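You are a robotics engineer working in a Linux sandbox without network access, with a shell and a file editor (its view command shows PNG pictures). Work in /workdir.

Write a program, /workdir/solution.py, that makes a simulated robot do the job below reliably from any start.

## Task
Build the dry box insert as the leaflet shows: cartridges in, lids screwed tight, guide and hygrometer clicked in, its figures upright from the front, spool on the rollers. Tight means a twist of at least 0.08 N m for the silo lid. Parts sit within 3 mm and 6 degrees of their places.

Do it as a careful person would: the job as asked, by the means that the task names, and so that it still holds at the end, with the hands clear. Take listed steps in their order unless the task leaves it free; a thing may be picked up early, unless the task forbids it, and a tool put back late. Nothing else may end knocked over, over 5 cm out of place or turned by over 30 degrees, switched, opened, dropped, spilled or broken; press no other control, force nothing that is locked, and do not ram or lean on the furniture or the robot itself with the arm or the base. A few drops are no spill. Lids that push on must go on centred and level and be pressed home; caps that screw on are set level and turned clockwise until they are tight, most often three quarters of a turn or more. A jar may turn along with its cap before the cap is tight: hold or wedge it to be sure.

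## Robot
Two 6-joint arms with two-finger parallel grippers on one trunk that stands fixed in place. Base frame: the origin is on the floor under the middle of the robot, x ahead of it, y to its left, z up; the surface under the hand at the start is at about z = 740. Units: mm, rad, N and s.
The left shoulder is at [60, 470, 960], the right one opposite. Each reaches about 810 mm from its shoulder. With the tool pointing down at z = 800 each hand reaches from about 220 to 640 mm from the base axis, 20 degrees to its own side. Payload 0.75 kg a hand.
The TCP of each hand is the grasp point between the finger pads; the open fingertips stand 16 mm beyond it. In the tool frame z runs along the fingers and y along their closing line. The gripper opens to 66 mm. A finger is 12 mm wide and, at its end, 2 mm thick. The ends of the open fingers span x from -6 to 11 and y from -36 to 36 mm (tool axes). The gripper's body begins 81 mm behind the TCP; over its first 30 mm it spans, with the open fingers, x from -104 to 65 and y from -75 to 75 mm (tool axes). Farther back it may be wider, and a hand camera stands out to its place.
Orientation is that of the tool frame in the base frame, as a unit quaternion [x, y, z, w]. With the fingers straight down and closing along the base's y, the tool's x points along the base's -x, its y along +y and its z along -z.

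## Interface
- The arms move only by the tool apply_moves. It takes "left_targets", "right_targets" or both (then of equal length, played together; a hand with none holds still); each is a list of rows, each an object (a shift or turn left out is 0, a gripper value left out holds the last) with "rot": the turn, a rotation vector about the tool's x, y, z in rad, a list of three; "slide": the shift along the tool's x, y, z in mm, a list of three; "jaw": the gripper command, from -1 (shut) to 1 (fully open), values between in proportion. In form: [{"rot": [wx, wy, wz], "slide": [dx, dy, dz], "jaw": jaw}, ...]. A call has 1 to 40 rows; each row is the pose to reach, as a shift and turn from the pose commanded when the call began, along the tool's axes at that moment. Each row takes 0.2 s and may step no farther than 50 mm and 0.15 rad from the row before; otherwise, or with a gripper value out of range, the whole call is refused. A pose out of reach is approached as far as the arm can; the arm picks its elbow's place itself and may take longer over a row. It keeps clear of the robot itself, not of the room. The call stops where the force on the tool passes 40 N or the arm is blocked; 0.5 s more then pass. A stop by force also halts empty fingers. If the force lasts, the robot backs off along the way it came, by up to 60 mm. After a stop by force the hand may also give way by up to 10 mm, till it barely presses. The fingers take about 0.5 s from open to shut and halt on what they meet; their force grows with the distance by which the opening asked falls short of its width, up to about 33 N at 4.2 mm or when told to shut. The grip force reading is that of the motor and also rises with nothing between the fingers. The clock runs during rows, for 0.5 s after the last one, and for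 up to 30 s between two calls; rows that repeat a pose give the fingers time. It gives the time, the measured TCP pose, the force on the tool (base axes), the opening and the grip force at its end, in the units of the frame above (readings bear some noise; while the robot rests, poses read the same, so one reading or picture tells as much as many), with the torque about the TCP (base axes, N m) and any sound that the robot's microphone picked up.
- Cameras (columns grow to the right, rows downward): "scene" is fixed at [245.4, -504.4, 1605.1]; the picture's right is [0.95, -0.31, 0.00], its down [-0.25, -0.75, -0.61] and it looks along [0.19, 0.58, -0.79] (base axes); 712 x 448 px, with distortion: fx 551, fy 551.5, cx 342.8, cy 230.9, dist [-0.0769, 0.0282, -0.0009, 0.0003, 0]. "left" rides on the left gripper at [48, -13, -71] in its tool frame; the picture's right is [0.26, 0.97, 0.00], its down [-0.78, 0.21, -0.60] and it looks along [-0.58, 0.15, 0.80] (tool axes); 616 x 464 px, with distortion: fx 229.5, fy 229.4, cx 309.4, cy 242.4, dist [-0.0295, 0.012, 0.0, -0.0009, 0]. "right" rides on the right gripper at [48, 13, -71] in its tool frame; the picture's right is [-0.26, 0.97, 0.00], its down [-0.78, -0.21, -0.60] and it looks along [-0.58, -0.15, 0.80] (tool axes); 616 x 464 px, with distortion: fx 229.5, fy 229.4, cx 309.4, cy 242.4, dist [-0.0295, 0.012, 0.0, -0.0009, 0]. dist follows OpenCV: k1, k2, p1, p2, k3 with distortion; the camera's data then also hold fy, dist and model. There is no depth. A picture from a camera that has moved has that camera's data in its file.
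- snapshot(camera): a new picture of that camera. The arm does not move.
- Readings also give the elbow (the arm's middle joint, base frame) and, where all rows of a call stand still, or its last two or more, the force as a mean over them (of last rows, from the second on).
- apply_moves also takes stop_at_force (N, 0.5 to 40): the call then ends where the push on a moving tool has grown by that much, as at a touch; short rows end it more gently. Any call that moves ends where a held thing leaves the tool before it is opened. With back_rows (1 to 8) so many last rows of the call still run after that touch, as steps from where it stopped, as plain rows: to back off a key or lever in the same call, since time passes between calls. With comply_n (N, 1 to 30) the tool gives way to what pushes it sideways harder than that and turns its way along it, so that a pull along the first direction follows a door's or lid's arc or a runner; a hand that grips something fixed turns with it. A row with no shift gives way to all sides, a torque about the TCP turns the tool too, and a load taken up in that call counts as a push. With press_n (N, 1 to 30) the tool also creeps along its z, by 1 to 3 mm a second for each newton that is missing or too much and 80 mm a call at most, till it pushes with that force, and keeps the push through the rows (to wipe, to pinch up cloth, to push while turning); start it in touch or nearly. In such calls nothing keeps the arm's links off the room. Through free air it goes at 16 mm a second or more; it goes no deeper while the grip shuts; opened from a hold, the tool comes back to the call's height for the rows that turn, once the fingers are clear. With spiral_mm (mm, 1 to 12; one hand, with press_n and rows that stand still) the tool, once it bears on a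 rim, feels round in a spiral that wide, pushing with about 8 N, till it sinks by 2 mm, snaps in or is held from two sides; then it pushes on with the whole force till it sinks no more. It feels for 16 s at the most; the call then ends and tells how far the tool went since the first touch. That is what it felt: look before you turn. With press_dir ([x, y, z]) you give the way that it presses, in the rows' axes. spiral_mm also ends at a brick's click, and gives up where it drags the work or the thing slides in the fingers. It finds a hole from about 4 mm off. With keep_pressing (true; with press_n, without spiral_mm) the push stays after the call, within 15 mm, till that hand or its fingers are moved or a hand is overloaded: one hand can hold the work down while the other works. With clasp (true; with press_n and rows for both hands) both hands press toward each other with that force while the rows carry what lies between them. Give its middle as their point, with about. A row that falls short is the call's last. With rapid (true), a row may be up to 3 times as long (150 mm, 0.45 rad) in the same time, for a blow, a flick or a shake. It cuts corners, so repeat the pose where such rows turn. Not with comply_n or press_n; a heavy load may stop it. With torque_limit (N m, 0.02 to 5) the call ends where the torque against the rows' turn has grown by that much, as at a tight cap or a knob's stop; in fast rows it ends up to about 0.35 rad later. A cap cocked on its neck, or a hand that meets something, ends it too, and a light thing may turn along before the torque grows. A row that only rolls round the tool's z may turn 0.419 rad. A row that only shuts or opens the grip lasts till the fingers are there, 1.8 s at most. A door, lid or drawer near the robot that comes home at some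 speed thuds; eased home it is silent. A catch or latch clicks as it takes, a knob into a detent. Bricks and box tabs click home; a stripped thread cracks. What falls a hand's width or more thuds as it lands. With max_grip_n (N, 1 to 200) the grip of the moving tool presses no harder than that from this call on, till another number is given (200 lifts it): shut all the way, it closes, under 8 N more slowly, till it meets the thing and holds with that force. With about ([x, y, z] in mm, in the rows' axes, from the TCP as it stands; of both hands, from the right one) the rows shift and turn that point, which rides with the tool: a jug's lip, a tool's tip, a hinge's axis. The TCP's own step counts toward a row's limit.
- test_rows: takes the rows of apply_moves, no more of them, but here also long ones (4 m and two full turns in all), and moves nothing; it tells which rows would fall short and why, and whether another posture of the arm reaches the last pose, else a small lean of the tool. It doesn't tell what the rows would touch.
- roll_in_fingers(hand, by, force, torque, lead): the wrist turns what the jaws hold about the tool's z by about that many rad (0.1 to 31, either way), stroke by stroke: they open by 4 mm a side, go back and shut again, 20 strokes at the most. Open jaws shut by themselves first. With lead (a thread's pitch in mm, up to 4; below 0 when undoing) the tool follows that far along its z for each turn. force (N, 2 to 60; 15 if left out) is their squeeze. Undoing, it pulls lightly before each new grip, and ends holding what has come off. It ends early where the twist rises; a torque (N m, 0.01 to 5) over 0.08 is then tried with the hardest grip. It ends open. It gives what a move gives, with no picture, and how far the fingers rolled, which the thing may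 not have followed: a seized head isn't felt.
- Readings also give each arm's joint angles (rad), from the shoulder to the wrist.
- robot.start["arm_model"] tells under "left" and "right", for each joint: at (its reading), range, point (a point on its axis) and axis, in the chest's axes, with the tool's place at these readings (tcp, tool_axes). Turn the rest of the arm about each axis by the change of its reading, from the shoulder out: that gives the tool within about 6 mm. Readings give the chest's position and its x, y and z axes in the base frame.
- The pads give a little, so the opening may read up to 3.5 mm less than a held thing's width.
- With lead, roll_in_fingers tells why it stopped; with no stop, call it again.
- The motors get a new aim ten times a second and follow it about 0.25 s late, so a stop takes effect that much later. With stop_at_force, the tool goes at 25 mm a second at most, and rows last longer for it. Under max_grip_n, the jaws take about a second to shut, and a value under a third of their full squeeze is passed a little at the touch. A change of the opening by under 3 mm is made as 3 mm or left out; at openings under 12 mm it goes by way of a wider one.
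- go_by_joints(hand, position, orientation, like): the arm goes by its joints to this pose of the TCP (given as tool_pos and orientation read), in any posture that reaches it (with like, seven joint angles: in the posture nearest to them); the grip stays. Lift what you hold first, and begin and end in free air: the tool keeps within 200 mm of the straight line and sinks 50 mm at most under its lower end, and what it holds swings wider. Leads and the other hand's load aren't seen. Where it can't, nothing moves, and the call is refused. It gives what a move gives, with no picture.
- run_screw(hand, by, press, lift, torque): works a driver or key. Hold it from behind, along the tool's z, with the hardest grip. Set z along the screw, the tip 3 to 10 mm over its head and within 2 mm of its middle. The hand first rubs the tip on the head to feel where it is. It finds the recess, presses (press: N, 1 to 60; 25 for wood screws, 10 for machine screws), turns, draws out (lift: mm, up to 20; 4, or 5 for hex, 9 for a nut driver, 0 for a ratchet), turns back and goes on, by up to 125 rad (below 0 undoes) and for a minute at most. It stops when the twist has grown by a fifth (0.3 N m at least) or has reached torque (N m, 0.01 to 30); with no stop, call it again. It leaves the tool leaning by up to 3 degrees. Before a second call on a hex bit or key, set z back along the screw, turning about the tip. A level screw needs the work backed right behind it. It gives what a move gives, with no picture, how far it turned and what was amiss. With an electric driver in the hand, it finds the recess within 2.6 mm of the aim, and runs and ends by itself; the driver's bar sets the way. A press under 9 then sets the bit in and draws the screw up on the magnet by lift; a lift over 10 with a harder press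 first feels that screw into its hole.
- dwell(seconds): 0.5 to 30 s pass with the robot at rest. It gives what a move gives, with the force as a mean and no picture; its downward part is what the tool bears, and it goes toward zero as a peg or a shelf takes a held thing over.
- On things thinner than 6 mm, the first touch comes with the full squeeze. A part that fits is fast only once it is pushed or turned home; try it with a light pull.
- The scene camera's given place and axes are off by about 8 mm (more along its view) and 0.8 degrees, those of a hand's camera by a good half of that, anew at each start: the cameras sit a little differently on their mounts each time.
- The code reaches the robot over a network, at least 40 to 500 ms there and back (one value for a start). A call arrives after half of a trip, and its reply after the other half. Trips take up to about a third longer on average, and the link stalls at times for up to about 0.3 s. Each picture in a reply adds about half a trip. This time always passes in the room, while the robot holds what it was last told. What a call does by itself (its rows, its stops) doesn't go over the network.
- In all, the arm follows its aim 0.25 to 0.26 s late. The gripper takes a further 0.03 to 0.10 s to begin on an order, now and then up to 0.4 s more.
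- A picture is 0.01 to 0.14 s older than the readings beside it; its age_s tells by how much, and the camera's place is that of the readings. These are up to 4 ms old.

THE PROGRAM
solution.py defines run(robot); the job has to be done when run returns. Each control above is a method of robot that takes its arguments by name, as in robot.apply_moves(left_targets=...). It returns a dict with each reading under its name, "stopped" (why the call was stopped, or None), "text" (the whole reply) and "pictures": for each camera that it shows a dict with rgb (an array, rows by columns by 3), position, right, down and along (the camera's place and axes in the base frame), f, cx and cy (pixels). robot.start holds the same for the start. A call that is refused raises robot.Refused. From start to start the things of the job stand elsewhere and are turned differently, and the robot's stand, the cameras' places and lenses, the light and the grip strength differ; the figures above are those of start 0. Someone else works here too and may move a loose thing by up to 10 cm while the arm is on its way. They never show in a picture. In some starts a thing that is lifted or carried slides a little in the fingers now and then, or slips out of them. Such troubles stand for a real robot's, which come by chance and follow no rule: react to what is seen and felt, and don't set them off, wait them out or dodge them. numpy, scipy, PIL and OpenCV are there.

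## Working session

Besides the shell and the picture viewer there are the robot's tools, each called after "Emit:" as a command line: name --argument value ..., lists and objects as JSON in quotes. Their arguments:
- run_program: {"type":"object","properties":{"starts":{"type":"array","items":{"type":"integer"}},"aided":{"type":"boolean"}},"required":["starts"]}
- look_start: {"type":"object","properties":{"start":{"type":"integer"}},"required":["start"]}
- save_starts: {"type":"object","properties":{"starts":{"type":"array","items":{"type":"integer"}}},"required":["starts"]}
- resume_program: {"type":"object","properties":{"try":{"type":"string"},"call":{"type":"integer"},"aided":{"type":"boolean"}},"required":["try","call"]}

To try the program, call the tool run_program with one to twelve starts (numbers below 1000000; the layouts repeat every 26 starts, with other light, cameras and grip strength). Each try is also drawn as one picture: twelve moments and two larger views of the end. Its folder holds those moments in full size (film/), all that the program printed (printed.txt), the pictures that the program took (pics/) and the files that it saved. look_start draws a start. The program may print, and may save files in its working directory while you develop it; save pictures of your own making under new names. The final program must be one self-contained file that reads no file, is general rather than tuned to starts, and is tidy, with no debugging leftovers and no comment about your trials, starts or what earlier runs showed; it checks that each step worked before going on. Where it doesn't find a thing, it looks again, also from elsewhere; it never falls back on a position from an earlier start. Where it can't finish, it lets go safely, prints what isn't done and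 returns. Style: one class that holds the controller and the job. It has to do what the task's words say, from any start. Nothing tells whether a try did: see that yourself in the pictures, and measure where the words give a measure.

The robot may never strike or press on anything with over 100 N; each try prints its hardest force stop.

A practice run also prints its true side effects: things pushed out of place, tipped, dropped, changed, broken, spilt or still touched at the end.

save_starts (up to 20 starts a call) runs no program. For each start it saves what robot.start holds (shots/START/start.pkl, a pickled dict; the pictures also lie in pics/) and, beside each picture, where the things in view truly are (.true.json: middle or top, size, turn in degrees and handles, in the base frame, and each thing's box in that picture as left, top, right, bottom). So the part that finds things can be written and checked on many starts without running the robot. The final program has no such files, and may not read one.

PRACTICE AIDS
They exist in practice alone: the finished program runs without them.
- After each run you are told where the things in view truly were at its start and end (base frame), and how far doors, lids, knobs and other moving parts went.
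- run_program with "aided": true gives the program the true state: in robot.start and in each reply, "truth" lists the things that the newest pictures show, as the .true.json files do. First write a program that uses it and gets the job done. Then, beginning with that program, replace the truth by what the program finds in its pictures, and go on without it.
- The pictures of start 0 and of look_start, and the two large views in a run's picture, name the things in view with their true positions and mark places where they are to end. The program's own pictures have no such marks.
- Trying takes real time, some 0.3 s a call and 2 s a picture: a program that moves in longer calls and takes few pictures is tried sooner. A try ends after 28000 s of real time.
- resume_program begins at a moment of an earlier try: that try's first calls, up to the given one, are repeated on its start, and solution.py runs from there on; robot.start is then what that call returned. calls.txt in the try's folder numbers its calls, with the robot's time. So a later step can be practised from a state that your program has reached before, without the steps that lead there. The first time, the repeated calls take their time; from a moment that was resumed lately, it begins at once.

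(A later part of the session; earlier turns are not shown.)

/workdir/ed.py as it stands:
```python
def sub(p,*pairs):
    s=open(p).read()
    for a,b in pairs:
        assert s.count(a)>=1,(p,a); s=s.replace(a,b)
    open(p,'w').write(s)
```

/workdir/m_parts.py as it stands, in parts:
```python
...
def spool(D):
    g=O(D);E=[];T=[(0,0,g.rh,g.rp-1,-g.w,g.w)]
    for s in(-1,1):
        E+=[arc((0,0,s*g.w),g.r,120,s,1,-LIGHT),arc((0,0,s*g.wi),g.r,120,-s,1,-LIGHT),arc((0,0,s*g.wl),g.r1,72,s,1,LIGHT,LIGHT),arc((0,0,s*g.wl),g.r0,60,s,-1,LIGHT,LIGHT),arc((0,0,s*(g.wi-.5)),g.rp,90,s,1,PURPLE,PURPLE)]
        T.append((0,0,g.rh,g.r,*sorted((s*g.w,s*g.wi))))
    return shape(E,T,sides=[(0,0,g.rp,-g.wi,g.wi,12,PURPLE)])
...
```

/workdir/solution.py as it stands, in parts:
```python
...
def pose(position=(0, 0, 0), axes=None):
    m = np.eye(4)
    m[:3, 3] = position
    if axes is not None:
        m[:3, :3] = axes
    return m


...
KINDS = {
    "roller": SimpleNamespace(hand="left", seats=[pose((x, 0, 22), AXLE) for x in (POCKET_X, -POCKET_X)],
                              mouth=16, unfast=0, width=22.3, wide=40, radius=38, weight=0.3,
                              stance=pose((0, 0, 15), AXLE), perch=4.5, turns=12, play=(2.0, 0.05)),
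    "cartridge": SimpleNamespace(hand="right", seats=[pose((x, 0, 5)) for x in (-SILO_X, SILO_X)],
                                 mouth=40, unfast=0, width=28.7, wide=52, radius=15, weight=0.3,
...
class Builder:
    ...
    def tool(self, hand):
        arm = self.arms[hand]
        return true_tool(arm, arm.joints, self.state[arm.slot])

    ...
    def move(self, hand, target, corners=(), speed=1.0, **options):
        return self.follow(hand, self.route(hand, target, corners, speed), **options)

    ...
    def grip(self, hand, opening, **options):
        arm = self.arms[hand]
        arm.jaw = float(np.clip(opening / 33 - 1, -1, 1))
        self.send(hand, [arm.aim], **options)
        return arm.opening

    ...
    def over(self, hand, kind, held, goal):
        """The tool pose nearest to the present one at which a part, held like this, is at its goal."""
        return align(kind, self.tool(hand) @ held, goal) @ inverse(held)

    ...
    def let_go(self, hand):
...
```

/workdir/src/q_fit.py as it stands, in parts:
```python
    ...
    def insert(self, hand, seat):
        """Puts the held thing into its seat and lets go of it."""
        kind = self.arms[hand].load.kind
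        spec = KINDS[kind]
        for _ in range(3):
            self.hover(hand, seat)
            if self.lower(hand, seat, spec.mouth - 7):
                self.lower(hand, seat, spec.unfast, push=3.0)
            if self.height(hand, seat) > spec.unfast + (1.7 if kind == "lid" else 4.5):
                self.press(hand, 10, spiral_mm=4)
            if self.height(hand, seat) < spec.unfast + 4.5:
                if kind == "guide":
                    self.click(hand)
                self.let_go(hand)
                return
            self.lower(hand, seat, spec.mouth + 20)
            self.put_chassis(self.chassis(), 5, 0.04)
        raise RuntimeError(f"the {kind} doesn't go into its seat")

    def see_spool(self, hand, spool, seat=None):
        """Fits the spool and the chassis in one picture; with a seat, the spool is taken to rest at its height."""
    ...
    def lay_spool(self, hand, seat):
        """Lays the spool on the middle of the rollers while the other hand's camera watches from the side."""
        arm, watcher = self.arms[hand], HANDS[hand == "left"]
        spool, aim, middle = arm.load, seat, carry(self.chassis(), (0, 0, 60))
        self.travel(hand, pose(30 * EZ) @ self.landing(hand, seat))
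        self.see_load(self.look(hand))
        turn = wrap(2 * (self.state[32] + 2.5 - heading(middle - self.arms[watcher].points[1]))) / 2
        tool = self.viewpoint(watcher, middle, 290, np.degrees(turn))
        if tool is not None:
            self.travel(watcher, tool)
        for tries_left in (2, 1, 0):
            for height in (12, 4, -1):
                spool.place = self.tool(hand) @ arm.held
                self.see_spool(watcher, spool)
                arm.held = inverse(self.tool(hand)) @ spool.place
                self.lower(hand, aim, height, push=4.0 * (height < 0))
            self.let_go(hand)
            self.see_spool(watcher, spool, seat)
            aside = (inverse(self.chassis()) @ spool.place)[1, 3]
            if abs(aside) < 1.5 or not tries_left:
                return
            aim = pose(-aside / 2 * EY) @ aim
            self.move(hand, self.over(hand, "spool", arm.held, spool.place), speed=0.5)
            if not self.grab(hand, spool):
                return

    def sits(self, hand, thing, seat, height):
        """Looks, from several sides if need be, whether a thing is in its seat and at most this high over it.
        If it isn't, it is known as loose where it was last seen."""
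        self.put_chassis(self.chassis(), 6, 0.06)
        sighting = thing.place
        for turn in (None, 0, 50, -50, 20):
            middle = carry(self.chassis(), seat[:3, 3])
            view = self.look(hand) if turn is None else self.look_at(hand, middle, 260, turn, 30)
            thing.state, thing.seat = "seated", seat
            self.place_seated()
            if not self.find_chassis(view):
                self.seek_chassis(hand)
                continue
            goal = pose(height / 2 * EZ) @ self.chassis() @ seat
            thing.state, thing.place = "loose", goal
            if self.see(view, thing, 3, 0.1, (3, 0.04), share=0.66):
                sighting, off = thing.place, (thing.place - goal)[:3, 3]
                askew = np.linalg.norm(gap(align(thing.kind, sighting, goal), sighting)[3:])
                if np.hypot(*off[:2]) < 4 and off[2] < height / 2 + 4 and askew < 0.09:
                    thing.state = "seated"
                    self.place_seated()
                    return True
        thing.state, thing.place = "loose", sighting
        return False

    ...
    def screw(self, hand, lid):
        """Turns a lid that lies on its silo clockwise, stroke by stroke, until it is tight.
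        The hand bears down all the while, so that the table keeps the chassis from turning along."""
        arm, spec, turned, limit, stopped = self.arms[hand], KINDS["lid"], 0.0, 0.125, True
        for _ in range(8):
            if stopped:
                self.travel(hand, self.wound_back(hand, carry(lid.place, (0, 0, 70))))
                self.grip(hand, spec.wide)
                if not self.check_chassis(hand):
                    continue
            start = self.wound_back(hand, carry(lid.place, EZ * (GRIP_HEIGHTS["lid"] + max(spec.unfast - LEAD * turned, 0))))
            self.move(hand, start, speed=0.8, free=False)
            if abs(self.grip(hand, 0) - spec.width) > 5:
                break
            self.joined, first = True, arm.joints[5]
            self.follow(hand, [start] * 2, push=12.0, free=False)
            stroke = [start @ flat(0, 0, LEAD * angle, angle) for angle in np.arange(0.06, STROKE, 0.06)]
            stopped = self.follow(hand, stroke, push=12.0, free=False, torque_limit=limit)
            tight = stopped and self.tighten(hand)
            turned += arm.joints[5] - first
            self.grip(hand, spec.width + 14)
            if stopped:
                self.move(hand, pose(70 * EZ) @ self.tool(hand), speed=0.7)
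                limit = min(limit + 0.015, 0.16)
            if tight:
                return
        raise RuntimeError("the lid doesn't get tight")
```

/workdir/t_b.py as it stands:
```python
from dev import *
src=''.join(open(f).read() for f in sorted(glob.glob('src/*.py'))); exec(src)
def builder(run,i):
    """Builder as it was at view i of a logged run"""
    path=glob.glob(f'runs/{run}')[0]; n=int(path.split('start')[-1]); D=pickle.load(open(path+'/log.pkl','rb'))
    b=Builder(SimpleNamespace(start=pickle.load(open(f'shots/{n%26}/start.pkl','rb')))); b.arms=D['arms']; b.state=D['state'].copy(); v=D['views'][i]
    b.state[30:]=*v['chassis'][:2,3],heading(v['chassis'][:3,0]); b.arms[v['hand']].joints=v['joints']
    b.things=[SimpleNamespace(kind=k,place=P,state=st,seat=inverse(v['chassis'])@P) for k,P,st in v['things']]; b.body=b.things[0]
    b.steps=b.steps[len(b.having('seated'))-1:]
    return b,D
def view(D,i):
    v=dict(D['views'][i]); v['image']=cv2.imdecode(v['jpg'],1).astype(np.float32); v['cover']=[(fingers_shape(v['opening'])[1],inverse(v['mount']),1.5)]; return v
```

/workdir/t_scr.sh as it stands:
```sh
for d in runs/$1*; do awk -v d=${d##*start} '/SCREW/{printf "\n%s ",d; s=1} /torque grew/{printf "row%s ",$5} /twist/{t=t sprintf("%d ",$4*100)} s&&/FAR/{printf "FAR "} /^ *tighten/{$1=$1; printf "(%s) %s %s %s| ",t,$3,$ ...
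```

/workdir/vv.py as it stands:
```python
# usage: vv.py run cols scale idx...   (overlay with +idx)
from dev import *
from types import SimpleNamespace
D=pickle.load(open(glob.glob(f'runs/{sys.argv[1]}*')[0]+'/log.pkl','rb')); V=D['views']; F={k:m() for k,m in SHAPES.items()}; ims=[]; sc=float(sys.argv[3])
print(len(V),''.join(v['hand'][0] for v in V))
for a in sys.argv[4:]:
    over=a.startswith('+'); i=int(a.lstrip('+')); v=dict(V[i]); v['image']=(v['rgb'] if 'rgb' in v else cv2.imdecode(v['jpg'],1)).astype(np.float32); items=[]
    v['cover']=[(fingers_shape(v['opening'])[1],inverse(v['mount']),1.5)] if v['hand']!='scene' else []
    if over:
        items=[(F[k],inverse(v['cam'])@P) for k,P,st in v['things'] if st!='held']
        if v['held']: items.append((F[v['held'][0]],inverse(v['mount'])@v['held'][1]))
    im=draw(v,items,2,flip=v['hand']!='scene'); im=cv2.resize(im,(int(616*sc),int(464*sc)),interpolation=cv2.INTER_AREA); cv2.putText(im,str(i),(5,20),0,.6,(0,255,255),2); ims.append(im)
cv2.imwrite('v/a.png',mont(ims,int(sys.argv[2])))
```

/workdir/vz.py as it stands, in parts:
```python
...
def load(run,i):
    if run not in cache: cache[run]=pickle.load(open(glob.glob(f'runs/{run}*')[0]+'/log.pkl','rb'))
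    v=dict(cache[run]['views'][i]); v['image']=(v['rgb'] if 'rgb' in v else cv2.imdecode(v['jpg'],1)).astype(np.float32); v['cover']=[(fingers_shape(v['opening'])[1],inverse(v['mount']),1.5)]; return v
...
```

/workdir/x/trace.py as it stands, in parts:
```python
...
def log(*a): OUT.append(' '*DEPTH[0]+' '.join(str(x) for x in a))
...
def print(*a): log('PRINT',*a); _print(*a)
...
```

```bash
cd /workdir && sh t_scr.sh 024; echo; awk '/^BUILD spool/{n++} n==1' runs/024_start55/trace.txt | cut -c1-150 | head -52; awk '/^BUILD hyg/{n++} n==1' runs/024_start65/trace.txt | cut -c1-140 | grep -v see_chassis | head -30
```

```text
55 row34 (0 14 26 ) True 1.74 F[ 0. -1. 9.]| FAR  [ 0.1 -1.8  0.9]
55 row34 (-17 -4 17 16 33 ) True 1.77 F[-0. -2. 8.]| FAR  [-0.8 -1.9 -0.8]
56 row35 FAR (-12 7 16 28 ) True 1.75 F[-2. -4. 9.]| FAR  [-0.3 -8.  -0.9]
56 FAR FAR row34 FAR (-11 7 15 32 ) True 1.71 F[ 2. 2. -3.]| FAR  [-1.2 -0.1 -3. ]
63 row35 (-13 3 20 38 ) True 1.76 F[ 6. 16. 1.]| FAR  [ 1.6 -6.6 -0.7]
63 row34 (-12 -3 15 18 44 ) True 1.73 F[2. 1. 6.]| FAR  [-1.4 -0.7 -3.3]
64 FAR FAR row6 FAR (-8 15 28 ) True 2.47 F[-3. -6. 7.]| FAR [0. 0. 0.]
64 row34 (-3 10 26 ) True 1.77 F[-5. -6. 9.]| FAR  [ 0.3 -1.2 -0.6]
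65 FAR FAR row34 FAR (-12 8 12 15 16 18 25 ) True 1.87 F[ 2. 5. -0.]| FAR  [ 3.  -9.1 -1.5]
65 FAR FAR row4 FAR (-16 2 15 19 22 42 ) True 2.30 F[-4. -4. 10.]|  [ 0.8 -3.2 -1.6]
66 row31 FAR (-1 14 45 ) True 1.60 F[ 2. 5. 13.]| FAR  [-9.5 -4.8  3.5]
66 row34 (-13 2 14 20 31 ) True 1.70 F[-4. -4. 8.]| FAR  [-2.  -0.7 -3.2]
67 row34 (-11 6 24 ) True 1.69 F[ 4. 6. -1.]| FAR  [-0.7 -1.   0.2]
67 row32 (-3 21 35 ) True 1.62 F[-8. -8. 9.]|  [-0.2 -1.1 -0.8]
68 row32 (0 22 36 ) True 1.65 F[ 1. 0. 13.]| FAR  [ 0.7 -1.3  0.6]
68 row29 (3 1 6 1 0 7 -3 ) False -0.82 F[ 0. -1. 8.]| FAR row40 (7 17 18 22 18 19 18 26 ) True -0.11 F[ 1. -0. 9.]| FAR  [-0.3  0.3 -0.2]


BUILD spool [ 0.  0. 92.]  #309 t587
 PICK left spool@[699. 252. 815.] [696. 248. 861.]  #309 t587
  see v89 spool@[699. 252. 815.] -> True 0.85/162 
  see v90 spool@[698. 256. 815.] -> True 0.84/128 
  see v91 spool@[698. 256. 815.] 2.00 0.03 -> True 0.77/89 
 pick  -> True  open 41.2 pitch 90
 LAY_SPOOL left [ 0.  0. 92.]  #323 t605
  see_load v92 -> True 0.75/68 [  1.3 -45.6  -0.1] tilt -3.2
  see_chassis v93 -> True 0.68/240 [-0.   0.2  0.1]
  see v93 spool@[379. -15. 860.] -> True 0.83/293 [  0.   5. 118.]
  lower left [ 0.  0. 92.] 12 -> True  [ 0.8  1.3 10.5] F[-8.  6.  0.]
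  see_chassis v94 -> True 0.67/227 [-0.1 -0.   0. ]
  see v94 spool@[379. -17. 842.] -> True 0.80/285 [ -0.   2. 102.]
  lower left [ 0.  0. 92.] 4 -> True  [0.8 0.6 2. ] F[-6.  5. -0.]
  see_chassis v95 -> True 0.67/222 [-0.  0.  0.]
  see v95 spool@[379. -18. 834.] -> True 0.76/272 [ 0.  1. 94.]
  lower left [ 0.  0. 92.] -1 -> True  [-0.2  1.1 -1.7] F[1. 1. 4.]
  see_chassis v96 -> True 0.67/222 [-0.  0.  0.]
  see v96 spool@[378. -18. 832.] -> True 0.88/308 [-0. -2. 92.]
 SITS right spool@[377. -20. 832.] [ 0.  0. 92.] 0  #339 t634
  see_chassis v97 -> False 0.38/124 [0. 0. 0.]
  SEEK_CHASSIS right  #340 t634
   see_chassis v98 -> False 0.41/147 [0. 0. 0.]
   see_chassis v99 -> True 0.46/166 [0.8 0.8 0.3]
  see_chassis v100 -> False 0.32/106 [0. 0. 0.]
  SEEK_CHASSIS right  #351 t653
   see_chassis v101 -> False 0.39/146 [0. 0. 0.]
   see_chassis v102 -> True 0.44/160 [ 0.3  0.4 -0. ]
  see_chassis v103 -> False 0.34/122 [0. 0. 0.]
  SEEK_CHASSIS right  #357 t662
   see_chassis v104 -> False 0.41/153 [0. 0. 0.]
   see_chassis v105 -> True 0.46/163 [0.1 0.2 0. ]
  see_chassis v106 -> False 0.26/75 [0. 0. 0.]
  SEEK_CHASSIS right  #363 t672
   see_chassis v107 -> False 0.41/153 [0. 0. 0.]
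   see_chassis v108 -> True 0.46/163 [0.1 0.1 0. ]
  see_chassis v109 -> False 0.28/88 [0. 0. 0.]
  SEEK_CHASSIS right  #369 t681
   see_chassis v110 -> False 0.39/149 [0. 0. 0.]
   see_chassis v111 -> True 0.44/157 [ 0.1 -0.  -0. ]
 sits  -> False   TRUE[  11.3 -107.8   40. ] y85 t16
 TAKE_BACK left [ 0.  0. 92.]  #373 t687
  PICK left spool@[377. -20. 832.] [377. -15. 878.]  #373 t687
   see v112 spool@[377. -20. 832.] -> False 0.09/18 [-1. -4. 92.] TRUTH [327.0, -119.0, 780.0] tilt 16
   LOSE left spool@[377. -20. 832.]  #381 t701
    survey v113 -> None 0.22/64 
    survey v114 -> None 0.18/64 
    survey v115 -> None 0.14/46 
    survey v116 -> None 0.18/46 
    survey v117 -> None 0.15/51 
    survey v118 -> None 0.19/55 
    survey v119 -> None 0.23/78 
BUILD hygrometer [  0. -68.   5.]  #233 t502
 PICK right hygrometer@[563. -87. 740.] [563. -87. 767.]  #233 t502
  see v65 hygrometer@[563. -87. 740.] -> True 1.00/142 
  see v66 hygrometer@[562. -89. 741.] -> True 1.00/142 
  see v67 hygrometer@[563. -89. 742.] 2.00 0.03 -> True 1.00/142 
 pick  -> True  open 39.4 pitch 20
 HOVER right [  0. -68.   5.]  #243 t517
  see_load v68 -> True 0.98/121 [ 9.6 -0.1 27.3] tilt -20.6
  see_load v69 -> True 0.85/106 [ 9.6 -0.2 27.4] tilt -20.6
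 lower right [  0. -68.   5.] 1 -> False  [0.2 1.2 5.7] F[-6. -5. 15.]
 SAID the right tool went since the first touch: [-0.2, -1.8, -3.6]
 press right 10 -> None  [ -0. -68.   7.] F[-1. -0. 10.]
 FAR right [-7.  -5.  -7.8] at [294. -88. 841.]
 SITS right hygrometer@[299. -82. 747.] [  0. -68.   5.] 1  #251 t545
  see v70 hygrometer@[300. -81. 746.] 3 0.10 (3 0.04) -> True 0.88/107 [  1. -68.   6.]
  see v71 hygrometer@[300. -81. 746.] 3 0.10 (3 0.04) -> True 0.89/105 [  0. -69.   7.]
  see v72 hygrometer@[300. -81. 746.] 3 0.10 (3 0.04) -> True 0.87/101 [  1. -69.   7.]
  see v73 hygrometer@[300. -81. 746.] 3 0.10 (3 0.04) -> True 0.85/99 [  0. -69.   7.]
  see v74 hygrometer@[300. -81. 746.] 3 0.10 (3 0.04) -> True 0.85/99 [  1. -69.   8.]
 sits  -> False   TRUE[ -0.6 -68.5   6. ] y12 t0
 TAKE_BACK right [  0. -68.   5.]  #261 t562
  PICK right hygrometer@[299. -82. 748.] [301. -80. 774.]  #261 t562
   see v75 hygrometer@[299. -82. 748.] -> True 0.78/97 [  0. -69.   7.]
   see v76 hygrometer@[299. -81. 747.] -> True 0.88/110 [  1. -69.   6.]
   see v77 hygrometer@[300. -82. 746.] 2.00 0.03 -> True 0.87/109 [  1. -68.   6.]
  pick  -> True  open 39.4 pitch 0
PRINT Setback: the hygrometer isn't in its seat.
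RECOVER   #270 t574
```

```bash
cd /workdir && for s in 56 64 65; do awk '/SCREW/{s=1} /SITS/{s=0} s&&/FAR|SCREW|torque/' runs/024_start$s/trace.txt | cut -c1-90; done | head -40; python3 - <<'E'
from t_b import *
D=pickle.load(open('runs/024_start55/log.pkl','rb'))
for m in D['moves']:
    if 326<m['call']<341: print(m['call'],m['hand'],m['err'].round(1),m['tool'][:3,3].round(),m['kw'],m['force'])
E
python3 vv.py 024_start55 3 0.8 95 96 97
```

```text
 SCREW right lid@[287.  64. 776.]  #147 t254
  SAID stopped in row 35 (right hand): the torque grew by the amount asked; the commanded 
  FAR right [-7.2 -1.3 -2.6] at [286.  63. 802.]
  FAR right [ 1.5  2.7 14.2] at [278.  60. 860.]
 SCREW right lid@[430. -72. 776.]  #204 t395
  FAR right [-2.5 -0.8 -7.2] at [429. -72. 804.]
  FAR right [-2.4 -1.7 -7. ] at [429. -72. 804.]
  SAID stopped in row 34 (right hand): the torque grew by the amount asked; the commanded 
  FAR right [-3.  -2.2 -6.6] at [429. -72. 802.]
  FAR right [ 3.1  1.7 12.4] at [425. -75. 865.]
 SCREW right lid@[293.  26. 776.]  #152 t266
  FAR right [-1.7 -1.4 -8.2] at [292.  25. 804.]
  FAR right [-2.1 -3.  -7.9] at [292.  25. 804.]
  SAID stopped in row 6 (right hand): the torque grew by the amount asked; the commanded p
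  FAR right [-0.9 -5.5 -8.9] at [292.  25. 802.]
  FAR right [ 0.4  2.6 10.9] at [290.  18. 857.]
 SCREW right lid@[ 433. -114.  776.]  #195 t374
  SAID stopped in row 34 (right hand): the torque grew by the amount asked; the commanded 
  FAR right [1.3 1.3 9.6] at [ 432. -118.  865.]
 SCREW right lid@[293.  45. 776.]  #146 t274
  FAR right [-0.4 -2.  -8.7] at [292.  44. 804.]
  FAR right [-2.5 -4.5 -8.7] at [292.  44. 804.]
  SAID stopped in row 34 (right hand): the torque grew by the amount asked; the commanded 
  FAR right [-1.6 -5.7 -9.4] at [292.  44. 802.]
  FAR right [ 3.9  3.  12.2] at [290.  39. 862.]
 SCREW right lid@[ 417. -112.  776.]  #207 t415
  FAR right [-2.9  0.4 -6.9] at [ 416. -112.  804.]
  FAR right [-4.2 -1.6 -7.1] at [ 416. -112.  804.]
  SAID stopped in row 4 (right hand): the torque grew by the amount asked; the commanded p
  FAR right [-2.4 -7.1 -8.3] at [ 416. -112.  802.]
328 left [ 0.6  0.7 -1.5] [375. -18. 890.] {'free': False, 'push': 0.0} [-8.2, 5.5, 0.1]
330 left [ 0.2  0.1 -2.1] [375. -19. 882.] {'free': False, 'push': 0.0} [-5.7, 5.1, -0.2]
332 left [-0.1  1.  -0.7] [374. -18. 878.] {'free': False, 'push': 4.0} [0.6, 1.4, 4.2]
334 left [ 1.5  0.6 -2. ] [416.  40. 874.] {} [-7.7, 4.1, 3.5]
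336 left [ 1.6 -0.   1.8] [375. -21. 882.] {} [0.0, 0.8, -2.6]
339 left [ 0.8  1.5 -1.9] [426.  48. 882.] {} [-7.9, 4.8, 3.1]
258 llllllllllrrrrrrrrrrrlllllllllllllllrrrrrrrrrrrrrrrrrrrrrrrrrrrrrrrrrrrrrrrrrrrrrllllllllllllrrrrrrrrrrrrrrrrrrrllllllllllllllrrrrrrrrrrrrllllllllllllrrrrrrrrrrrrllllllllllllrrrrrrrrrrrrllllllllllllrrrrrrrrrrrrllllllllllllrrrrrrrrrrrrllllllllllllrrrrrrrrrrrr
```

View /workdir/v/a.png

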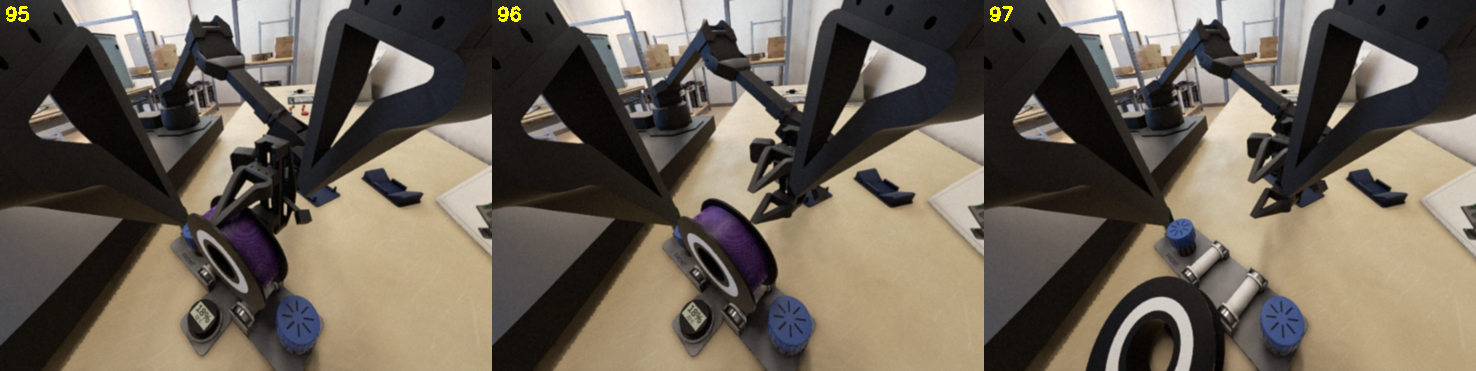

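```bash
cd /workdir && grep -c "92.\] 12 " runs/02[234]_*/trace.txt | tr '\n' ' ' | sed 's/runs\///g; s/\/trace.txt//g; s/_start/:/g'; cat > /tmp/p3.py <<'E'
import sys; sys.path.insert(0,'/workdir')
from ed import sub
sub('src/q_fit.py',
('''            self.let_go(hand)
            self.see_spool(watcher, spool, seat)
''','''            grasp = self.tool(hand)
            self.let_go(hand)
            self.see_spool(watcher, spool, seat)
'''),
('''abs(aside) < 1.5 or''','''abs(aside) < 1.8 or'''),
('''            self.move(hand, self.over(hand, "spool", arm.held, spool.place), speed=0.5)
''','''            self.grip(hand, KINDS["spool"].wide)
            for back in (40, 0):
                self.move(hand, grasp @ pose((0, 0, -back)), speed=0.5)
'''),
('askew < 0.09','askew < 0.07'),('push=12.0','push=9.0'),('0.0, 0.125, True','0.0, 0.11, True'),('limit + 0.015, 0.16','limit + 0.015, 0.15'))
E
python3 /tmp/p3.py; python3 build.py x/trace.py; sed -i 's/abs(aside) < 1.8 or/abs(aside) < 0.01 or/' solution.py; cat x/e9.py | head -30
```

```text
022:39:1 022:40:1 022:41:1 022:43:0 022:44:1 022:45:1 022:46:1 022:47:1 022:48:1 022:49:1 022:50:1 022:51:1 023:43:1 023:52:1 023:53:1 023:55:0 023:56:0 023:57:1 023:58:1 023:59:1 023:60:1 023:61:1 023:62:1 023:63:0 024:55:1 024:56:1 024:63:1 024:64:1 024:65:1 024:66:1 024:67:1 024:68:1 1859 lines
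class Exp(Dev):
    def heave(s,hand,lifted):
        arm,start=s.arms[hand],s.tool(hand); shoulder,reach=arm.points[1],wrist_reach(arm,start); u=unit(reach*(1,1,0))
        def say(w): _print(w,'r %.0f z %.0f sh %.3f err %.0f'%(np.hypot(*(s.tool(hand)[:2,3]-shoulder[:2])),s.tool(hand)[2,3],arm.joints[1],1000*(arm.joints-arm.aim)[1]),end=' | ')
        say('first'); s.note(s.robot.dwell(seconds=3)); say('dwell')
        tipped=pivot(shoulder+reach,0.16*unit(np.cross(start[:3,2],EZ)))@start; aside=pivot(shoulder,EZ*-0.19)
        s.move(hand,tipped,speed=.4,free=False); s.move(hand,aside@tipped,speed=.4,free=False)
        for d in range(20,220,20):
            s.move(hand,aside@pose(-d*u)@lifted,speed=.4,free=False); s.note(s.robot.dwell(seconds=1))
            if s.tool(hand)[2,3]>862: break
        say('lifts')
def run(robot):
    b=Exp(Tap(robot))
    try:
        b.use('left'); b.park('left'); b.find_mount('left'); b.seek_chassis('left')
        b.find_chassis(b.look_at('left',b.state[30:32],300,45,20)); b.search('left',{'spool':1},[(620,150)])
        for _ in range(3):
            sp=b.having('loose','spool')[0]
            if b.pick('left',sp,b.choose_grasp('left',sp)[1]): break
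        _print('\nlag',b.arms['left'].lag[:,1]*1000,'end z %.0f'%b.tool('left')[2,3])
    finally: open('trace.txt','w').write('\n'.join(OUT)+'\n')
```

Emit:
run_program --starts '[55,69,70,71,72,73]' --aided true

```text
start 55: the program ran to its end; ended at 653 s after 364 calls; force stops 0; side effects: none; picture: runs/025_start55/film.png
truly, at the start (base frame, mm): insert chassis middle [574.0, 7.0, 762.0], turned 169.0 degrees; spool roller middle [500.0, 255.0, 760.0], turned 37.0 degrees; spool roller middle [533.0, 211.0, 760.0], turned 37.0 degrees; desiccant cartridge middle [558.0, -142.0, 767.0], turned -92.0 degrees; desiccant cartridge middle [359.0, -201.0, 767.0], turned -112.0 degrees; sample spool middle [696.0, 249.0, 815.0], turned -69.0 degrees; silo lid middle [601.0, -218.0, 754.0], turned -27.0 degrees; silo lid middle [631.0, -335.0, 754.0], turned -129.0 degrees; hygrometer middle [686.0, -187.0, 750.0], turned -55.0 degrees; filament guide middle [468.0, 296.0, 785.0], turned -53.0 degrees; roller rest middle [503.0, 250.0, 750.0], turned -53.0 degrees
truly, at the end (base frame, mm): insert chassis middle [343.0, -30.0, 762.0], turned -33.0 degrees; spool roller middle [340.0, 5.0, 762.0], turned -123.0 degrees; spool roller middle [408.0, -39.0, 762.0], turned -123.0 degrees; sample spool middle [373.0, -18.0, 832.0], turned 147.0 degrees; silo lid middle [457.0, -71.0, 790.0], turned -44.0 degrees; silo lid middle [290.0, 36.0, 790.0], turned 112.0 degrees; hygrometer middle [337.0, -75.0, 755.0], turned -32.0 degrees; filament guide middle [251.0, 61.0, 786.0], turned -33.0 degrees; roller rest middle [501.0, 254.0, 750.0], turned -52.0 degrees
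The insert is built.

start 69: the program ran to its end; ended at 643 s after 350 calls; force stops 0; side effects: none; picture: runs/025_start69/film.png
truly, at the start (base frame, mm): insert chassis middle [548.0, -5.0, 762.0], turned 26.0 degrees; spool roller middle [382.0, 238.0, 760.0], turned 7.0 degrees; spool roller middle [389.0, 183.0, 760.0], turned 7.0 degrees; desiccant cartridge middle [433.0, -218.0, 767.0], turned -80.0 degrees; desiccant cartridge middle [505.0, -231.0, 767.0], turned -3.0 degrees; sample spool middle [622.0, 211.0, 815.0], turned -71.0 degrees; silo lid middle [601.0, -224.0, 754.0], turned -164.0 degrees; silo lid middle [477.0, -323.0, 754.0], turned -125.0 degrees; hygrometer middle [729.0, -242.0, 750.0], turned 153.0 degrees; filament guide middle [376.0, 289.0, 785.0], turned -83.0 degrees; roller rest middle [383.0, 232.0, 750.0], turned -83.0 degrees; spool chock middle [622.0, 211.0, 752.0], turned -71.0 degrees
truly, at the end (base frame, mm): insert chassis middle [338.0, -37.0, 762.0], turned -36.0 degrees; spool roller middle [336.0, -3.0, 762.0], turned -126.0 degrees; spool roller middle [401.0, -50.0, 762.0], turned -126.0 degrees; sample spool middle [368.0, -27.0, 832.0], turned 144.0 degrees; silo lid middle [449.0, -84.0, 790.0], turned 177.0 degrees; silo lid middle [288.0, 32.0, 790.0], turned 38.0 degrees; roller rest middle [383.0, 233.0, 750.0], turned -83.0 degrees
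solution.py:1835: RuntimeWarning: invalid value encountered in arcsin
  trace('see_load',lambda s,a,r,b:'%s tilt %.1f'%(s.arms[a[0]['hand']].held[:3,3],np.degrees(np.arcsin(s.arms[a[0]['hand']].held[0,2]))))
The insert is built.

start 70: the program ran to its end; ended at 750 s after 343 calls; force stops 0; side effects: none; picture: runs/025_start70/film.png
truly, at the start (base frame, mm): insert chassis middle [519.0, 17.0, 762.0], turned -33.0 degrees; spool roller middle [422.0, 260.0, 760.0], turned -7.0 degrees; spool roller middle [416.0, 206.0, 760.0], turned -7.0 degrees; desiccant cartridge middle [443.0, -200.0, 767.0], turned -54.0 degrees; desiccant cartridge middle [408.0, -269.0, 767.0], turned -96.0 degrees; sample spool middle [597.0, 342.0, 815.0], turned -121.0 degrees; silo lid middle [542.0, -164.0, 754.0], turned -108.0 degrees; silo lid middle [511.0, -321.0, 754.0], turned -86.0 degrees; hygrometer middle [704.0, -242.0, 750.0], turned -25.0 degrees; filament guide middle [428.0, 312.0, 785.0], turned -97.0 degrees; roller rest middle [422.0, 254.0, 750.0], turned -97.0 degrees; spool chock middle [597.0, 342.0, 752.0], turned -121.0 degrees
truly, at the end (base frame, mm): insert chassis middle [354.0, -30.0, 762.0], turned -31.0 degrees; spool roller middle [349.0, 5.0, 762.0], turned -121.0 degrees; spool roller middle [419.0, -37.0, 762.0], turned -121.0 degrees; sample spool middle [383.0, -18.0, 832.0], turned 149.0 degrees; silo lid middle [469.0, -67.0, 790.0], turned 162.0 degrees; silo lid middle [299.0, 35.0, 790.0], turned 64.0 degrees; hygrometer middle [349.0, -75.0, 755.0], turned -30.0 degrees; roller rest middle [421.0, 256.0, 750.0], turned -97.0 degrees; spool chock middle [597.0, 343.0, 752.0], turned -120.0 degrees
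The insert is built.

start 71: the program ran to its end; ended at 746 s after 365 calls; force stops 0; side effects: none; picture: runs/025_start71/film.png
truly, at the start (base frame, mm): insert chassis middle [537.0, -69.0, 762.0], turned -19.0 degrees; spool roller middle [503.0, 162.0, 760.0], turned -31.0 degrees; spool roller middle [475.0, 115.0, 760.0], turned -31.0 degrees; desiccant cartridge middle [466.0, -247.0, 767.0], turned -110.0 degrees; desiccant cartridge middle [363.0, -281.0, 767.0], turned -14.0 degrees; sample spool middle [676.0, 208.0, 815.0], turned -89.0 degrees; silo lid middle [554.0, -266.0, 754.0], turned -66.0 degrees; silo lid middle [561.0, -407.0, 754.0], turned 82.0 degrees; hygrometer middle [669.0, -232.0, 750.0], turned -163.0 degrees; filament guide middle [531.0, 207.0, 785.0], turned -121.0 degrees; roller rest middle [500.0, 157.0, 750.0], turned -121.0 degrees; spool chock middle [676.0, 208.0, 752.0], turned -89.0 degrees
truly, at the end (base frame, mm): insert chassis middle [346.0, -34.0, 762.0], turned -38.0 degrees; spool roller middle [345.0, 1.0, 762.0], turned -128.0 degrees; spool roller middle [409.0, -49.0, 762.0], turned -128.0 degrees; sample spool middle [377.0, -25.0, 832.0], turned 142.0 degrees; silo lid middle [299.0, 37.0, 790.0], turned 69.0 degrees; silo lid middle [455.0, -85.0, 790.0], turned 6.0 degrees
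Setback: the hygrometer isn't home.
Setback: the hygrometer isn't in its seat.
The insert is built.

start 72: the program ran to its end; ended at 573 s after 321 calls; force stops 0; side effects: none; picture: runs/025_start72/film.png
truly, at the start (base frame, mm): insert chassis middle [531.0, -55.0, 762.0], turned -16.0 degrees; spool roller middle [440.0, 318.0, 760.0], turned 36.0 degrees; spool roller middle [472.0, 273.0, 760.0], turned 36.0 degrees; desiccant cartridge middle [449.0, -213.0, 767.0], turned -72.0 degrees; desiccant cartridge middle [451.0, -274.0, 767.0], turned -83.0 degrees; sample spool middle [626.0, 330.0, 815.0], turned -74.0 degrees; silo lid middle [579.0, -220.0, 754.0], turned -69.0 degrees; silo lid middle [567.0, -297.0, 754.0], turned -56.0 degrees; hygrometer middle [668.0, -241.0, 750.0], turned -47.0 degrees; filament guide middle [409.0, 360.0, 785.0], turned -54.0 degrees; roller rest middle [443.0, 313.0, 750.0], turned -54.0 degrees; spool chock middle [626.0, 330.0, 752.0], turned -74.0 degrees
truly, at the end (base frame, mm): insert chassis middle [339.0, -42.0, 762.0], turned -30.0 degrees; spool roller middle [334.0, -8.0, 762.0], turned -120.0 degrees; spool roller middle [404.0, -49.0, 762.0], turned -120.0 degrees; sample spool middle [370.0, -27.0, 832.0], turned 150.0 degrees; silo lid middle [454.0, -78.0, 790.0], turned -162.0 degrees; silo lid middle [283.0, 22.0, 790.0], turned 105.0 degrees; hygrometer middle [335.0, -87.0, 755.0], turned -30.0 degrees; filament guide middle [243.0, 45.0, 786.0], turned -29.0 degrees; roller rest middle [442.0, 314.0, 750.0], turned -54.0 degrees; spool chock middle [625.0, 330.0, 752.0], turned -74.0 degrees
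The insert is built.

start 73: the program ran to its end; ended at 653 s after 353 calls; force stops 1, the hardest at 40 N; side effects: none; picture: runs/025_start73/film.png
truly, at the start (base frame, mm): insert chassis middle [360.0, -64.0, 762.0], turned 19.0 degrees; spool roller middle [536.0, 227.0, 760.0], turned -2.0 degrees; spool roller middle [531.0, 151.0, 757.0], turned -78.0 degrees; desiccant cartridge middle [620.0, -170.0, 767.0], turned -93.0 degrees; desiccant cartridge middle [371.0, -261.0, 767.0], turned -48.0 degrees; sample spool middle [673.0, 118.0, 815.0], turned -68.0 degrees; silo lid middle [464.0, -277.0, 754.0], turned 104.0 degrees; silo lid middle [609.0, -436.0, 754.0], turned -83.0 degrees; hygrometer middle [692.0, -231.0, 750.0], turned 55.0 degrees; filament guide middle [538.0, 279.0, 785.0], turned -92.0 degrees; roller rest middle [536.0, 221.0, 750.0], turned -92.0 degrees
truly, at the end (base frame, mm): insert chassis middle [359.0, -51.0, 762.0], turned -18.0 degrees; spool roller middle [347.0, -18.0, 762.0], turned 72.0 degrees; spool roller middle [424.0, -44.0, 762.0], turned -108.0 degrees; sample spool middle [386.0, -31.0, 832.0], turned 162.0 degrees; silo lid middle [479.0, -63.0, 790.0], turned 22.0 degrees; silo lid middle [292.0, 0.0, 790.0], turned 107.0 degrees; hygrometer middle [364.0, -96.0, 755.0], turned -18.0 degrees; filament guide middle [247.0, 15.0, 786.0], turned -18.0 degrees; roller rest middle [535.0, 222.0, 750.0], turned -91.0 degrees
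The insert is built.
```

```bash
cd /workdir && sh t_scr.sh 025; for d in runs/025*; do awk -v d=${d##*start} 'BEGIN{printf d" "} /LAY_SPOOL/{s=1} s&&/lower.* -1 /{n=3} n&&/ see v/{printf "%s ",substr($0,index($0,"True")+14); n=0} /END spool/{print}' $d/trace.txt; done; awk '/^BUILD hyg/{n++} n>=1&&n<=3' runs/025_start71/trace.txt | cut -c1-130 | grep -v -E "see_chassis.*True|survey" | sed -n 6,42p; grep -B9 -A5 -i "40 N\|force on the tool" runs/025_start73/trace.txt | cut -c1-150
```

```text
55 row33 (5 20 34 ) True 1.63 F[ 0. -2. 9.]| FAR  [-0.5 -1.1  0.8]
55 row33 (-4 14 21 14 14 24 36 ) True 1.77 F[-7. -7. 8.]| FAR  [-0.7 -2.2 -0.9]
69 row34 (-1 11 28 ) True 1.70 F[-0. -4. 9.]| FAR  [-1.2 -1.   0.4]
69 row33 (-14 1 15 18 30 ) True 1.69 F[0. 0. 0.]| FAR  [-1.4  3.1 -2.9]
70 row28 (-13 6 12 8 11 11 9 ) False 1.49 F[-2. -4. 8.]| FAR row5 (-1 17 35 ) True -2.37 F[ 6. 12. 2.]| FAR  [-0.  -0.2 -0.1]
70 row33 (-11 4 19 28 ) True 1.72 F[10. 10. 2.]| FAR  [-0.7 -2.2 -1.3]
71 row33 (-1 13 28 ) True 1.71 F[5. 8. 0.]| FAR  [-0.3 -2.5  0.9]
71 row21 (1 5 3 4 0 2 1 ) False -1.30 F[-2. -4. 8.]| FAR row13 (-4 9 27 ) True 0.41 F[-4. -5. 11.]| FAR  [-0.8  1.  -0.1]
72 row4 (-10 -1 17 17 27 ) True 2.32 F[ 2. 6. 10.]| FAR  [-1.9 -6.4 -2.2]
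72 FAR FAR row33 FAR (0 11 28 ) True 1.73 F[-4. -6. 7.]| FAR  [-1.1 -2.6 -1.5]
73 FAR FAR row34 FAR (-11 9 15 14 26 ) True 1.75 F[-1. -3. -4.]| FAR  [0. 0. 0.]
73 row34 (-10 13 27 ) True 1.78 F[-4. -5. 12.]| FAR  [-1.8 -1.8 -0.6]

55 [ 0.  0. 92.] [ 0.  1. 92.] [ 0. -1. 92.] END spool  TRUE[ 0.1 -0.6 92. ] y90 t90
69 [ 0.  0. 92.] [-0.  0. 92.] [-0. -0. 92.] END spool  TRUE[-0.1 -1.3 92. ] y90 t90
70 [-0. -0. 92.] [ 0.  0. 92.] [ 0. -1. 92.] END spool  TRUE[ 0.2 -1.8 92. ] y90 t90
71 [ 0.  0. 92.] [-0. -0. 92.] [ 0. -0. 92.] END spool  TRUE[ 0.4 -0.8 92. ] y90 t90
72 [ 0. -0. 92.] [-0. -3. 92.] [ 0.  2. 92.] END spool  TRUE[ 0.8  1.5 92. ] y90 t90
73 [-0.  0. 92.] [ 0.  1. 92.] [-0.  0. 92.] END spool  TRUE[ 1.   0.4 92. ] y90 t90
 pick  -> True  open 39.4 pitch 30
 HOVER right [  0. -68.   5.]  #237 t515
  see_load v65 -> True 0.88/106 [11.8  0.1 23.9] tilt -30.1
  see_load v66 -> True 0.89/108 [12.   0.1 23.7] tilt -30.2
 lower right [  0. -68.   5.] 1 -> False  [2.2 0.2 6.1] F[-2. -5. 12.]
 SAID the right tool went since the first touch: [-3.7, -4.0, -4.6]
 press right 10 -> None  [  1. -71.   7.] F[-0. -1. 10.]
 FAR right [-11.9   4.5  -6.3] at [341. -79. 842.]
 SITS right hygrometer@[342. -77. 747.] [  0. -68.   5.] 1  #245 t547
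  see v67 hygrometer@[338. -78. 746.] 3 0.10 (3 0.04) -> True 0.86/106 [ -1. -68.   6.]
  see v68 hygrometer@[338. -78. 746.] 3 0.10 (3 0.04) -> True 0.91/106 [  0. -69.   7.]
 sits  -> True   TRUE[ -0.1 -68.4   6. ] y-5 t0
 TAMP right hygrometer@[338. -78. 745.]  #249 t552
  SAID heard: snap
  press right 14 -> None  [ -1. -64.  43.] F[-3. -5. 16.]
  click right -> None  True F[-3. -5. 16.]
 SITS right hygrometer@[338. -78. 745.] [  0. -68.   5.] 0  #255 t564
  see v69 hygrometer@[338. -79. 745.] 3 0.10 (3 0.04) -> True 0.85/117 [ -0. -68.   5.]
  see v70 hygrometer@[338. -79. 745.] 3 0.10 (3 0.04) -> True 0.89/105 [ -0. -69.   6.]
  see v71 hygrometer@[338. -78. 745.] 3 0.10 (3 0.04) -> True 0.86/100 [  1. -69.   6.]
  see v72 hygrometer@[338. -78. 745.] 3 0.10 (3 0.04) -> True 0.88/103 [ -0. -69.   6.]
  see v73 hygrometer@[338. -78. 745.] 3 0.10 (3 0.04) -> True 0.89/103 [ -0. -69.   6.]
 sits  -> False   TRUE[ -0.1 -68.4   5. ] y-5 t0
PRINT Setback: the hygrometer isn't home.
RECOVER   #265 t582
BUILD hygrometer [  0. -68.   5.]  #269 t587
 SITS right hygrometer@[338. -79. 746.] [  0. -68.   5.] 1  #269 t587
  see v74 hygrometer@[339. -78. 746.] 3 0.10 (3 0.04) -> True 0.87/101 [  0. -69.   6.]
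  see v75 hygrometer@[338. -78. 746.] 3 0.10 (3 0.04) -> True 0.88/103 [  0. -69.   6.]
  see v76 hygrometer@[338. -78. 746.] 3 0.10 (3 0.04) -> True 0.86/100 [  1. -69.   6.]
  see v77 hygrometer@[339. -78. 746.] 3 0.10 (3 0.04) -> True 0.85/100 [ -1. -69.   6.]
  see v78 hygrometer@[339. -78. 746.] 3 0.10 (3 0.04) -> True 0.93/108 [  0. -69.   6.]
 sits  -> False   TRUE[ -0.1 -68.4   5. ] y-5 t0
PRINT Setback: the hygrometer isn't in its seat.
RECOVER   #278 t601
BUILD hygrometer [  0. -68.   5.]  #282 t607
 SITS right hygrometer@[338. -78. 746.] [  0. -68.   5.] 1  #282 t607
   see_chassis v81 -> True 0.75/265 [-0.  0. -0.]
   see_chassis v82 -> True 0.77/298 [ 0.2 -0.2 -0.4]
  drag  -> None  [383.6 -30.4 -18.3]
 PICK left spool@[677. 120. 815.] [673. 122. 861.]  #284 t546
  see v83 spool@[677. 120. 815.] -> True 0.91/196 
  see v84 spool@[674. 120. 816.] -> True 0.86/170 
  see v85 spool@[674. 119. 817.] 2.00 0.03 -> True 0.74/104 
  FAR left [  0.2   6.1 -22.2] at [667. 117. 893.]
  HEAVE left [667. 117. 893.]  #298 t567
   SAID stops so far: 1, the hardest at 40 N | stopped in row 5 (left hand): the force on the tool passed its limit at 40 N (the readings are from aft
   FAR left [ 14.3 -13.1 -35.5] at [560.  48. 893.]
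   SAID stops so far: 1, the hardest at 40 N
   SAID stops so far: 1, the hardest at 40 N
   FAR left [ 2.3 -2.7 11.4] at [544.  68. 893.]
   SAID stops so far: 1, the hardest at 40 N
 pick  -> True  open 41.1 pitch 90
 LAY_SPOOL left [ 0.  0. 92.]  #304 t582
  SAID stops so far: 1, the hardest at 40 N
  SAID stops so far: 1, the hardest at 40 N
  see_load v86 -> True 0.73/95 [-2.8 44.6 10.8] tilt 8.6
  SAID stops so far: 1, the hardest at 40 N
  see_chassis v87 -> True 0.68/236 [-0.3  0.1  0.1]
  see v87 spool@[381. -33. 861.] -> True 0.81/230 [ -4.  -1. 119.]
  SAID stops so far: 1, the hardest at 40 N
  lower left [ 0.  0. 92.] 12 -> True  [-0.3  0.8  8.3] F[ 8. -6. -9.]
  see_chassis v88 -> True 0.68/237 [-0.1  0.  -0. ]
  see v88 spool@[383. -29. 840.] -> True 0.79/245 [ -0.   1. 100.]
  SAID stops so far: 1, the hardest at 40 N
  lower left [ 0.  0. 92.] 4 -> True  [-0.5  0.9  3. ] F[-2.  1. -0.]
  see_chassis v89 -> True 0.66/228 [-0.  0.  0.]
  see v89 spool@[383. -29. 835.] -> True 0.78/248 [-1.  1. 95.]
  SAID stops so far: 1, the hardest at 40 N
  lower left [ 0.  0. 92.] -1 -> True  [-0.6  0.5 -1.5] F[-7.  6.  5.]
  SAID stops so far: 1, the hardest at 40 N
  SAID stops so far: 1, the hardest at 40 N
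  see_chassis v90 -> True 0.69/234 [-0. -0. -0.]
  see v90 spool@[383. -30. 832.] -> True 0.88/278 [-0.  0. 92.]
  SAID stops so far: 1, the hardest at 40 N
  SAID stops so far: 1, the hardest at 40 N
  SAID stops so far: 1, the hardest at 40 N
  SAID stops so far: 1, the hardest at 40 N
  see_chassis v91 -> True 0.68/232 [-0. -0. -0.]
  see v91 spool@[383. -30. 831.] -> True 0.77/245 [-0.  0. 91.]
  SAID stops so far: 1, the hardest at 40 N
  lower left [ 0. -0. 92.] 12 -> True  [-0.7  1.5  9.9] F[ 8. -6. -9.]
  see_chassis v92 -> True 0.68/236 [-0. -0. -0.]
  see v92 spool@[382. -29. 842.] -> True 0.80/246 [ -1.   1. 102.]
  SAID stops so far: 1, the hardest at 40 N
  lower left [ 0. -0. 92.] 4 -> True  [0.1 0.6 3.5] F[-6.  4.  0.]
  see_chassis v93 -> True 0.69/233 [-0. -0. -0.]
  see v93 spool@[383. -30. 836.] -> True 0.76/246 [-0.  1. 96.]
  SAID stops so far: 1, the hardest at 40 N
  lower left [ 0. -0. 92.] -1 -> True  [ 0.1  1.  -1.2] F[-5.  4.  4.]
  SAID stops so far: 1, the hardest at 40 N
  SAID stops so far: 1, the hardest at 40 N
  see_chassis v94 -> True 0.69/232 [-0.  0. -0.]
  see v94 spool@[383. -30. 832.] -> True 0.87/275 [ 0.  1. 92.]
  SAID stops so far: 1, the hardest at 40 N
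  SAID stops so far: 1, the hardest at 40 N
  SAID stops so far: 1, the hardest at 40 N
  SAID stops so far: 1, the hardest at 40 N
  see_chassis v95 -> True 0.69/235 [-0. -0. -0.]
  see v95 spool@[384. -29. 831.] -> True 0.77/244 [-0.  1. 91.]
  SAID stops so far: 1, the hardest at 40 N
  lower left [ 0. -0. 92.] 12 -> True  [ 0.8  0.6 11.2] F[ 9. -7. -9.]
  see_chassis v96 -> True 0.68/237 [-0. -0. -0.]
  see v96 spool@[384. -30. 843.] -> True 0.79/243 [  0.   0. 103.]
  SAID stops so far: 1, the hardest at 40 N
  lower left [ 0. -0. 92.] 4 -> True  [0.4 1.  4.4] F[-7.  6. -1.]
  see_chassis v97 -> True 0.69/235 [-0. -0. -0.]
  see v97 spool@[383. -30. 836.] -> True 0.77/246 [ 0.  1. 97.]
  SAID stops so far: 1, the hardest at 40 N
  lower left [ 0. -0. 92.] -1 -> True  [ 0.   1.3 -1.4] F[-7.  7.  6.]
  SAID stops so far: 1, the hardest at 40 N
  SAID stops so far: 1, the hardest at 40 N
  see_chassis v98 -> True 0.70/236 [0. 0. 0.]
  see v98 spool@[383. -30. 832.] -> True 0.87/276 [-0.  0. 92.]
 SITS right spool@[383. -30. 832.] [ 0.  0. 92.] 0  #343 t637
  see_chassis v99 -> True 0.70/237 [ 0. -0. -0.]
  see v99 spool@[383. -30. 832.] 3 0.10 (3 0.04) -> True 0.85/271 [-0.  1. 91.]
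 sits  -> True   TRUE[ 1.   0.4 92. ] y90 t90
SAID stops so far: 1, the hardest at 40 N
SAID stops so far: 1, the hardest at 40 N
SAID stops so far: 1, the hardest at 40 N
SAID stops so far: 1, the hardest at 40 N
SAID stops so far: 1, the hardest at 40 N
SAID stops so far: 1, the hardest at 40 N
PRINT The insert is built.
END roller  TRUE[-40.1   0.7  22. ] y90 t22 TRUE[41.2 -0.3 22. ] y-90 t7
END cartridge 
END lid  TRUE[99.3 -1.3 36. ] y40 t0 TRUE[-98.    0.8  36. ] y125 t0
END hygrometer  TRUE[  0.2 -68.3   5. ] y-0 t0
```

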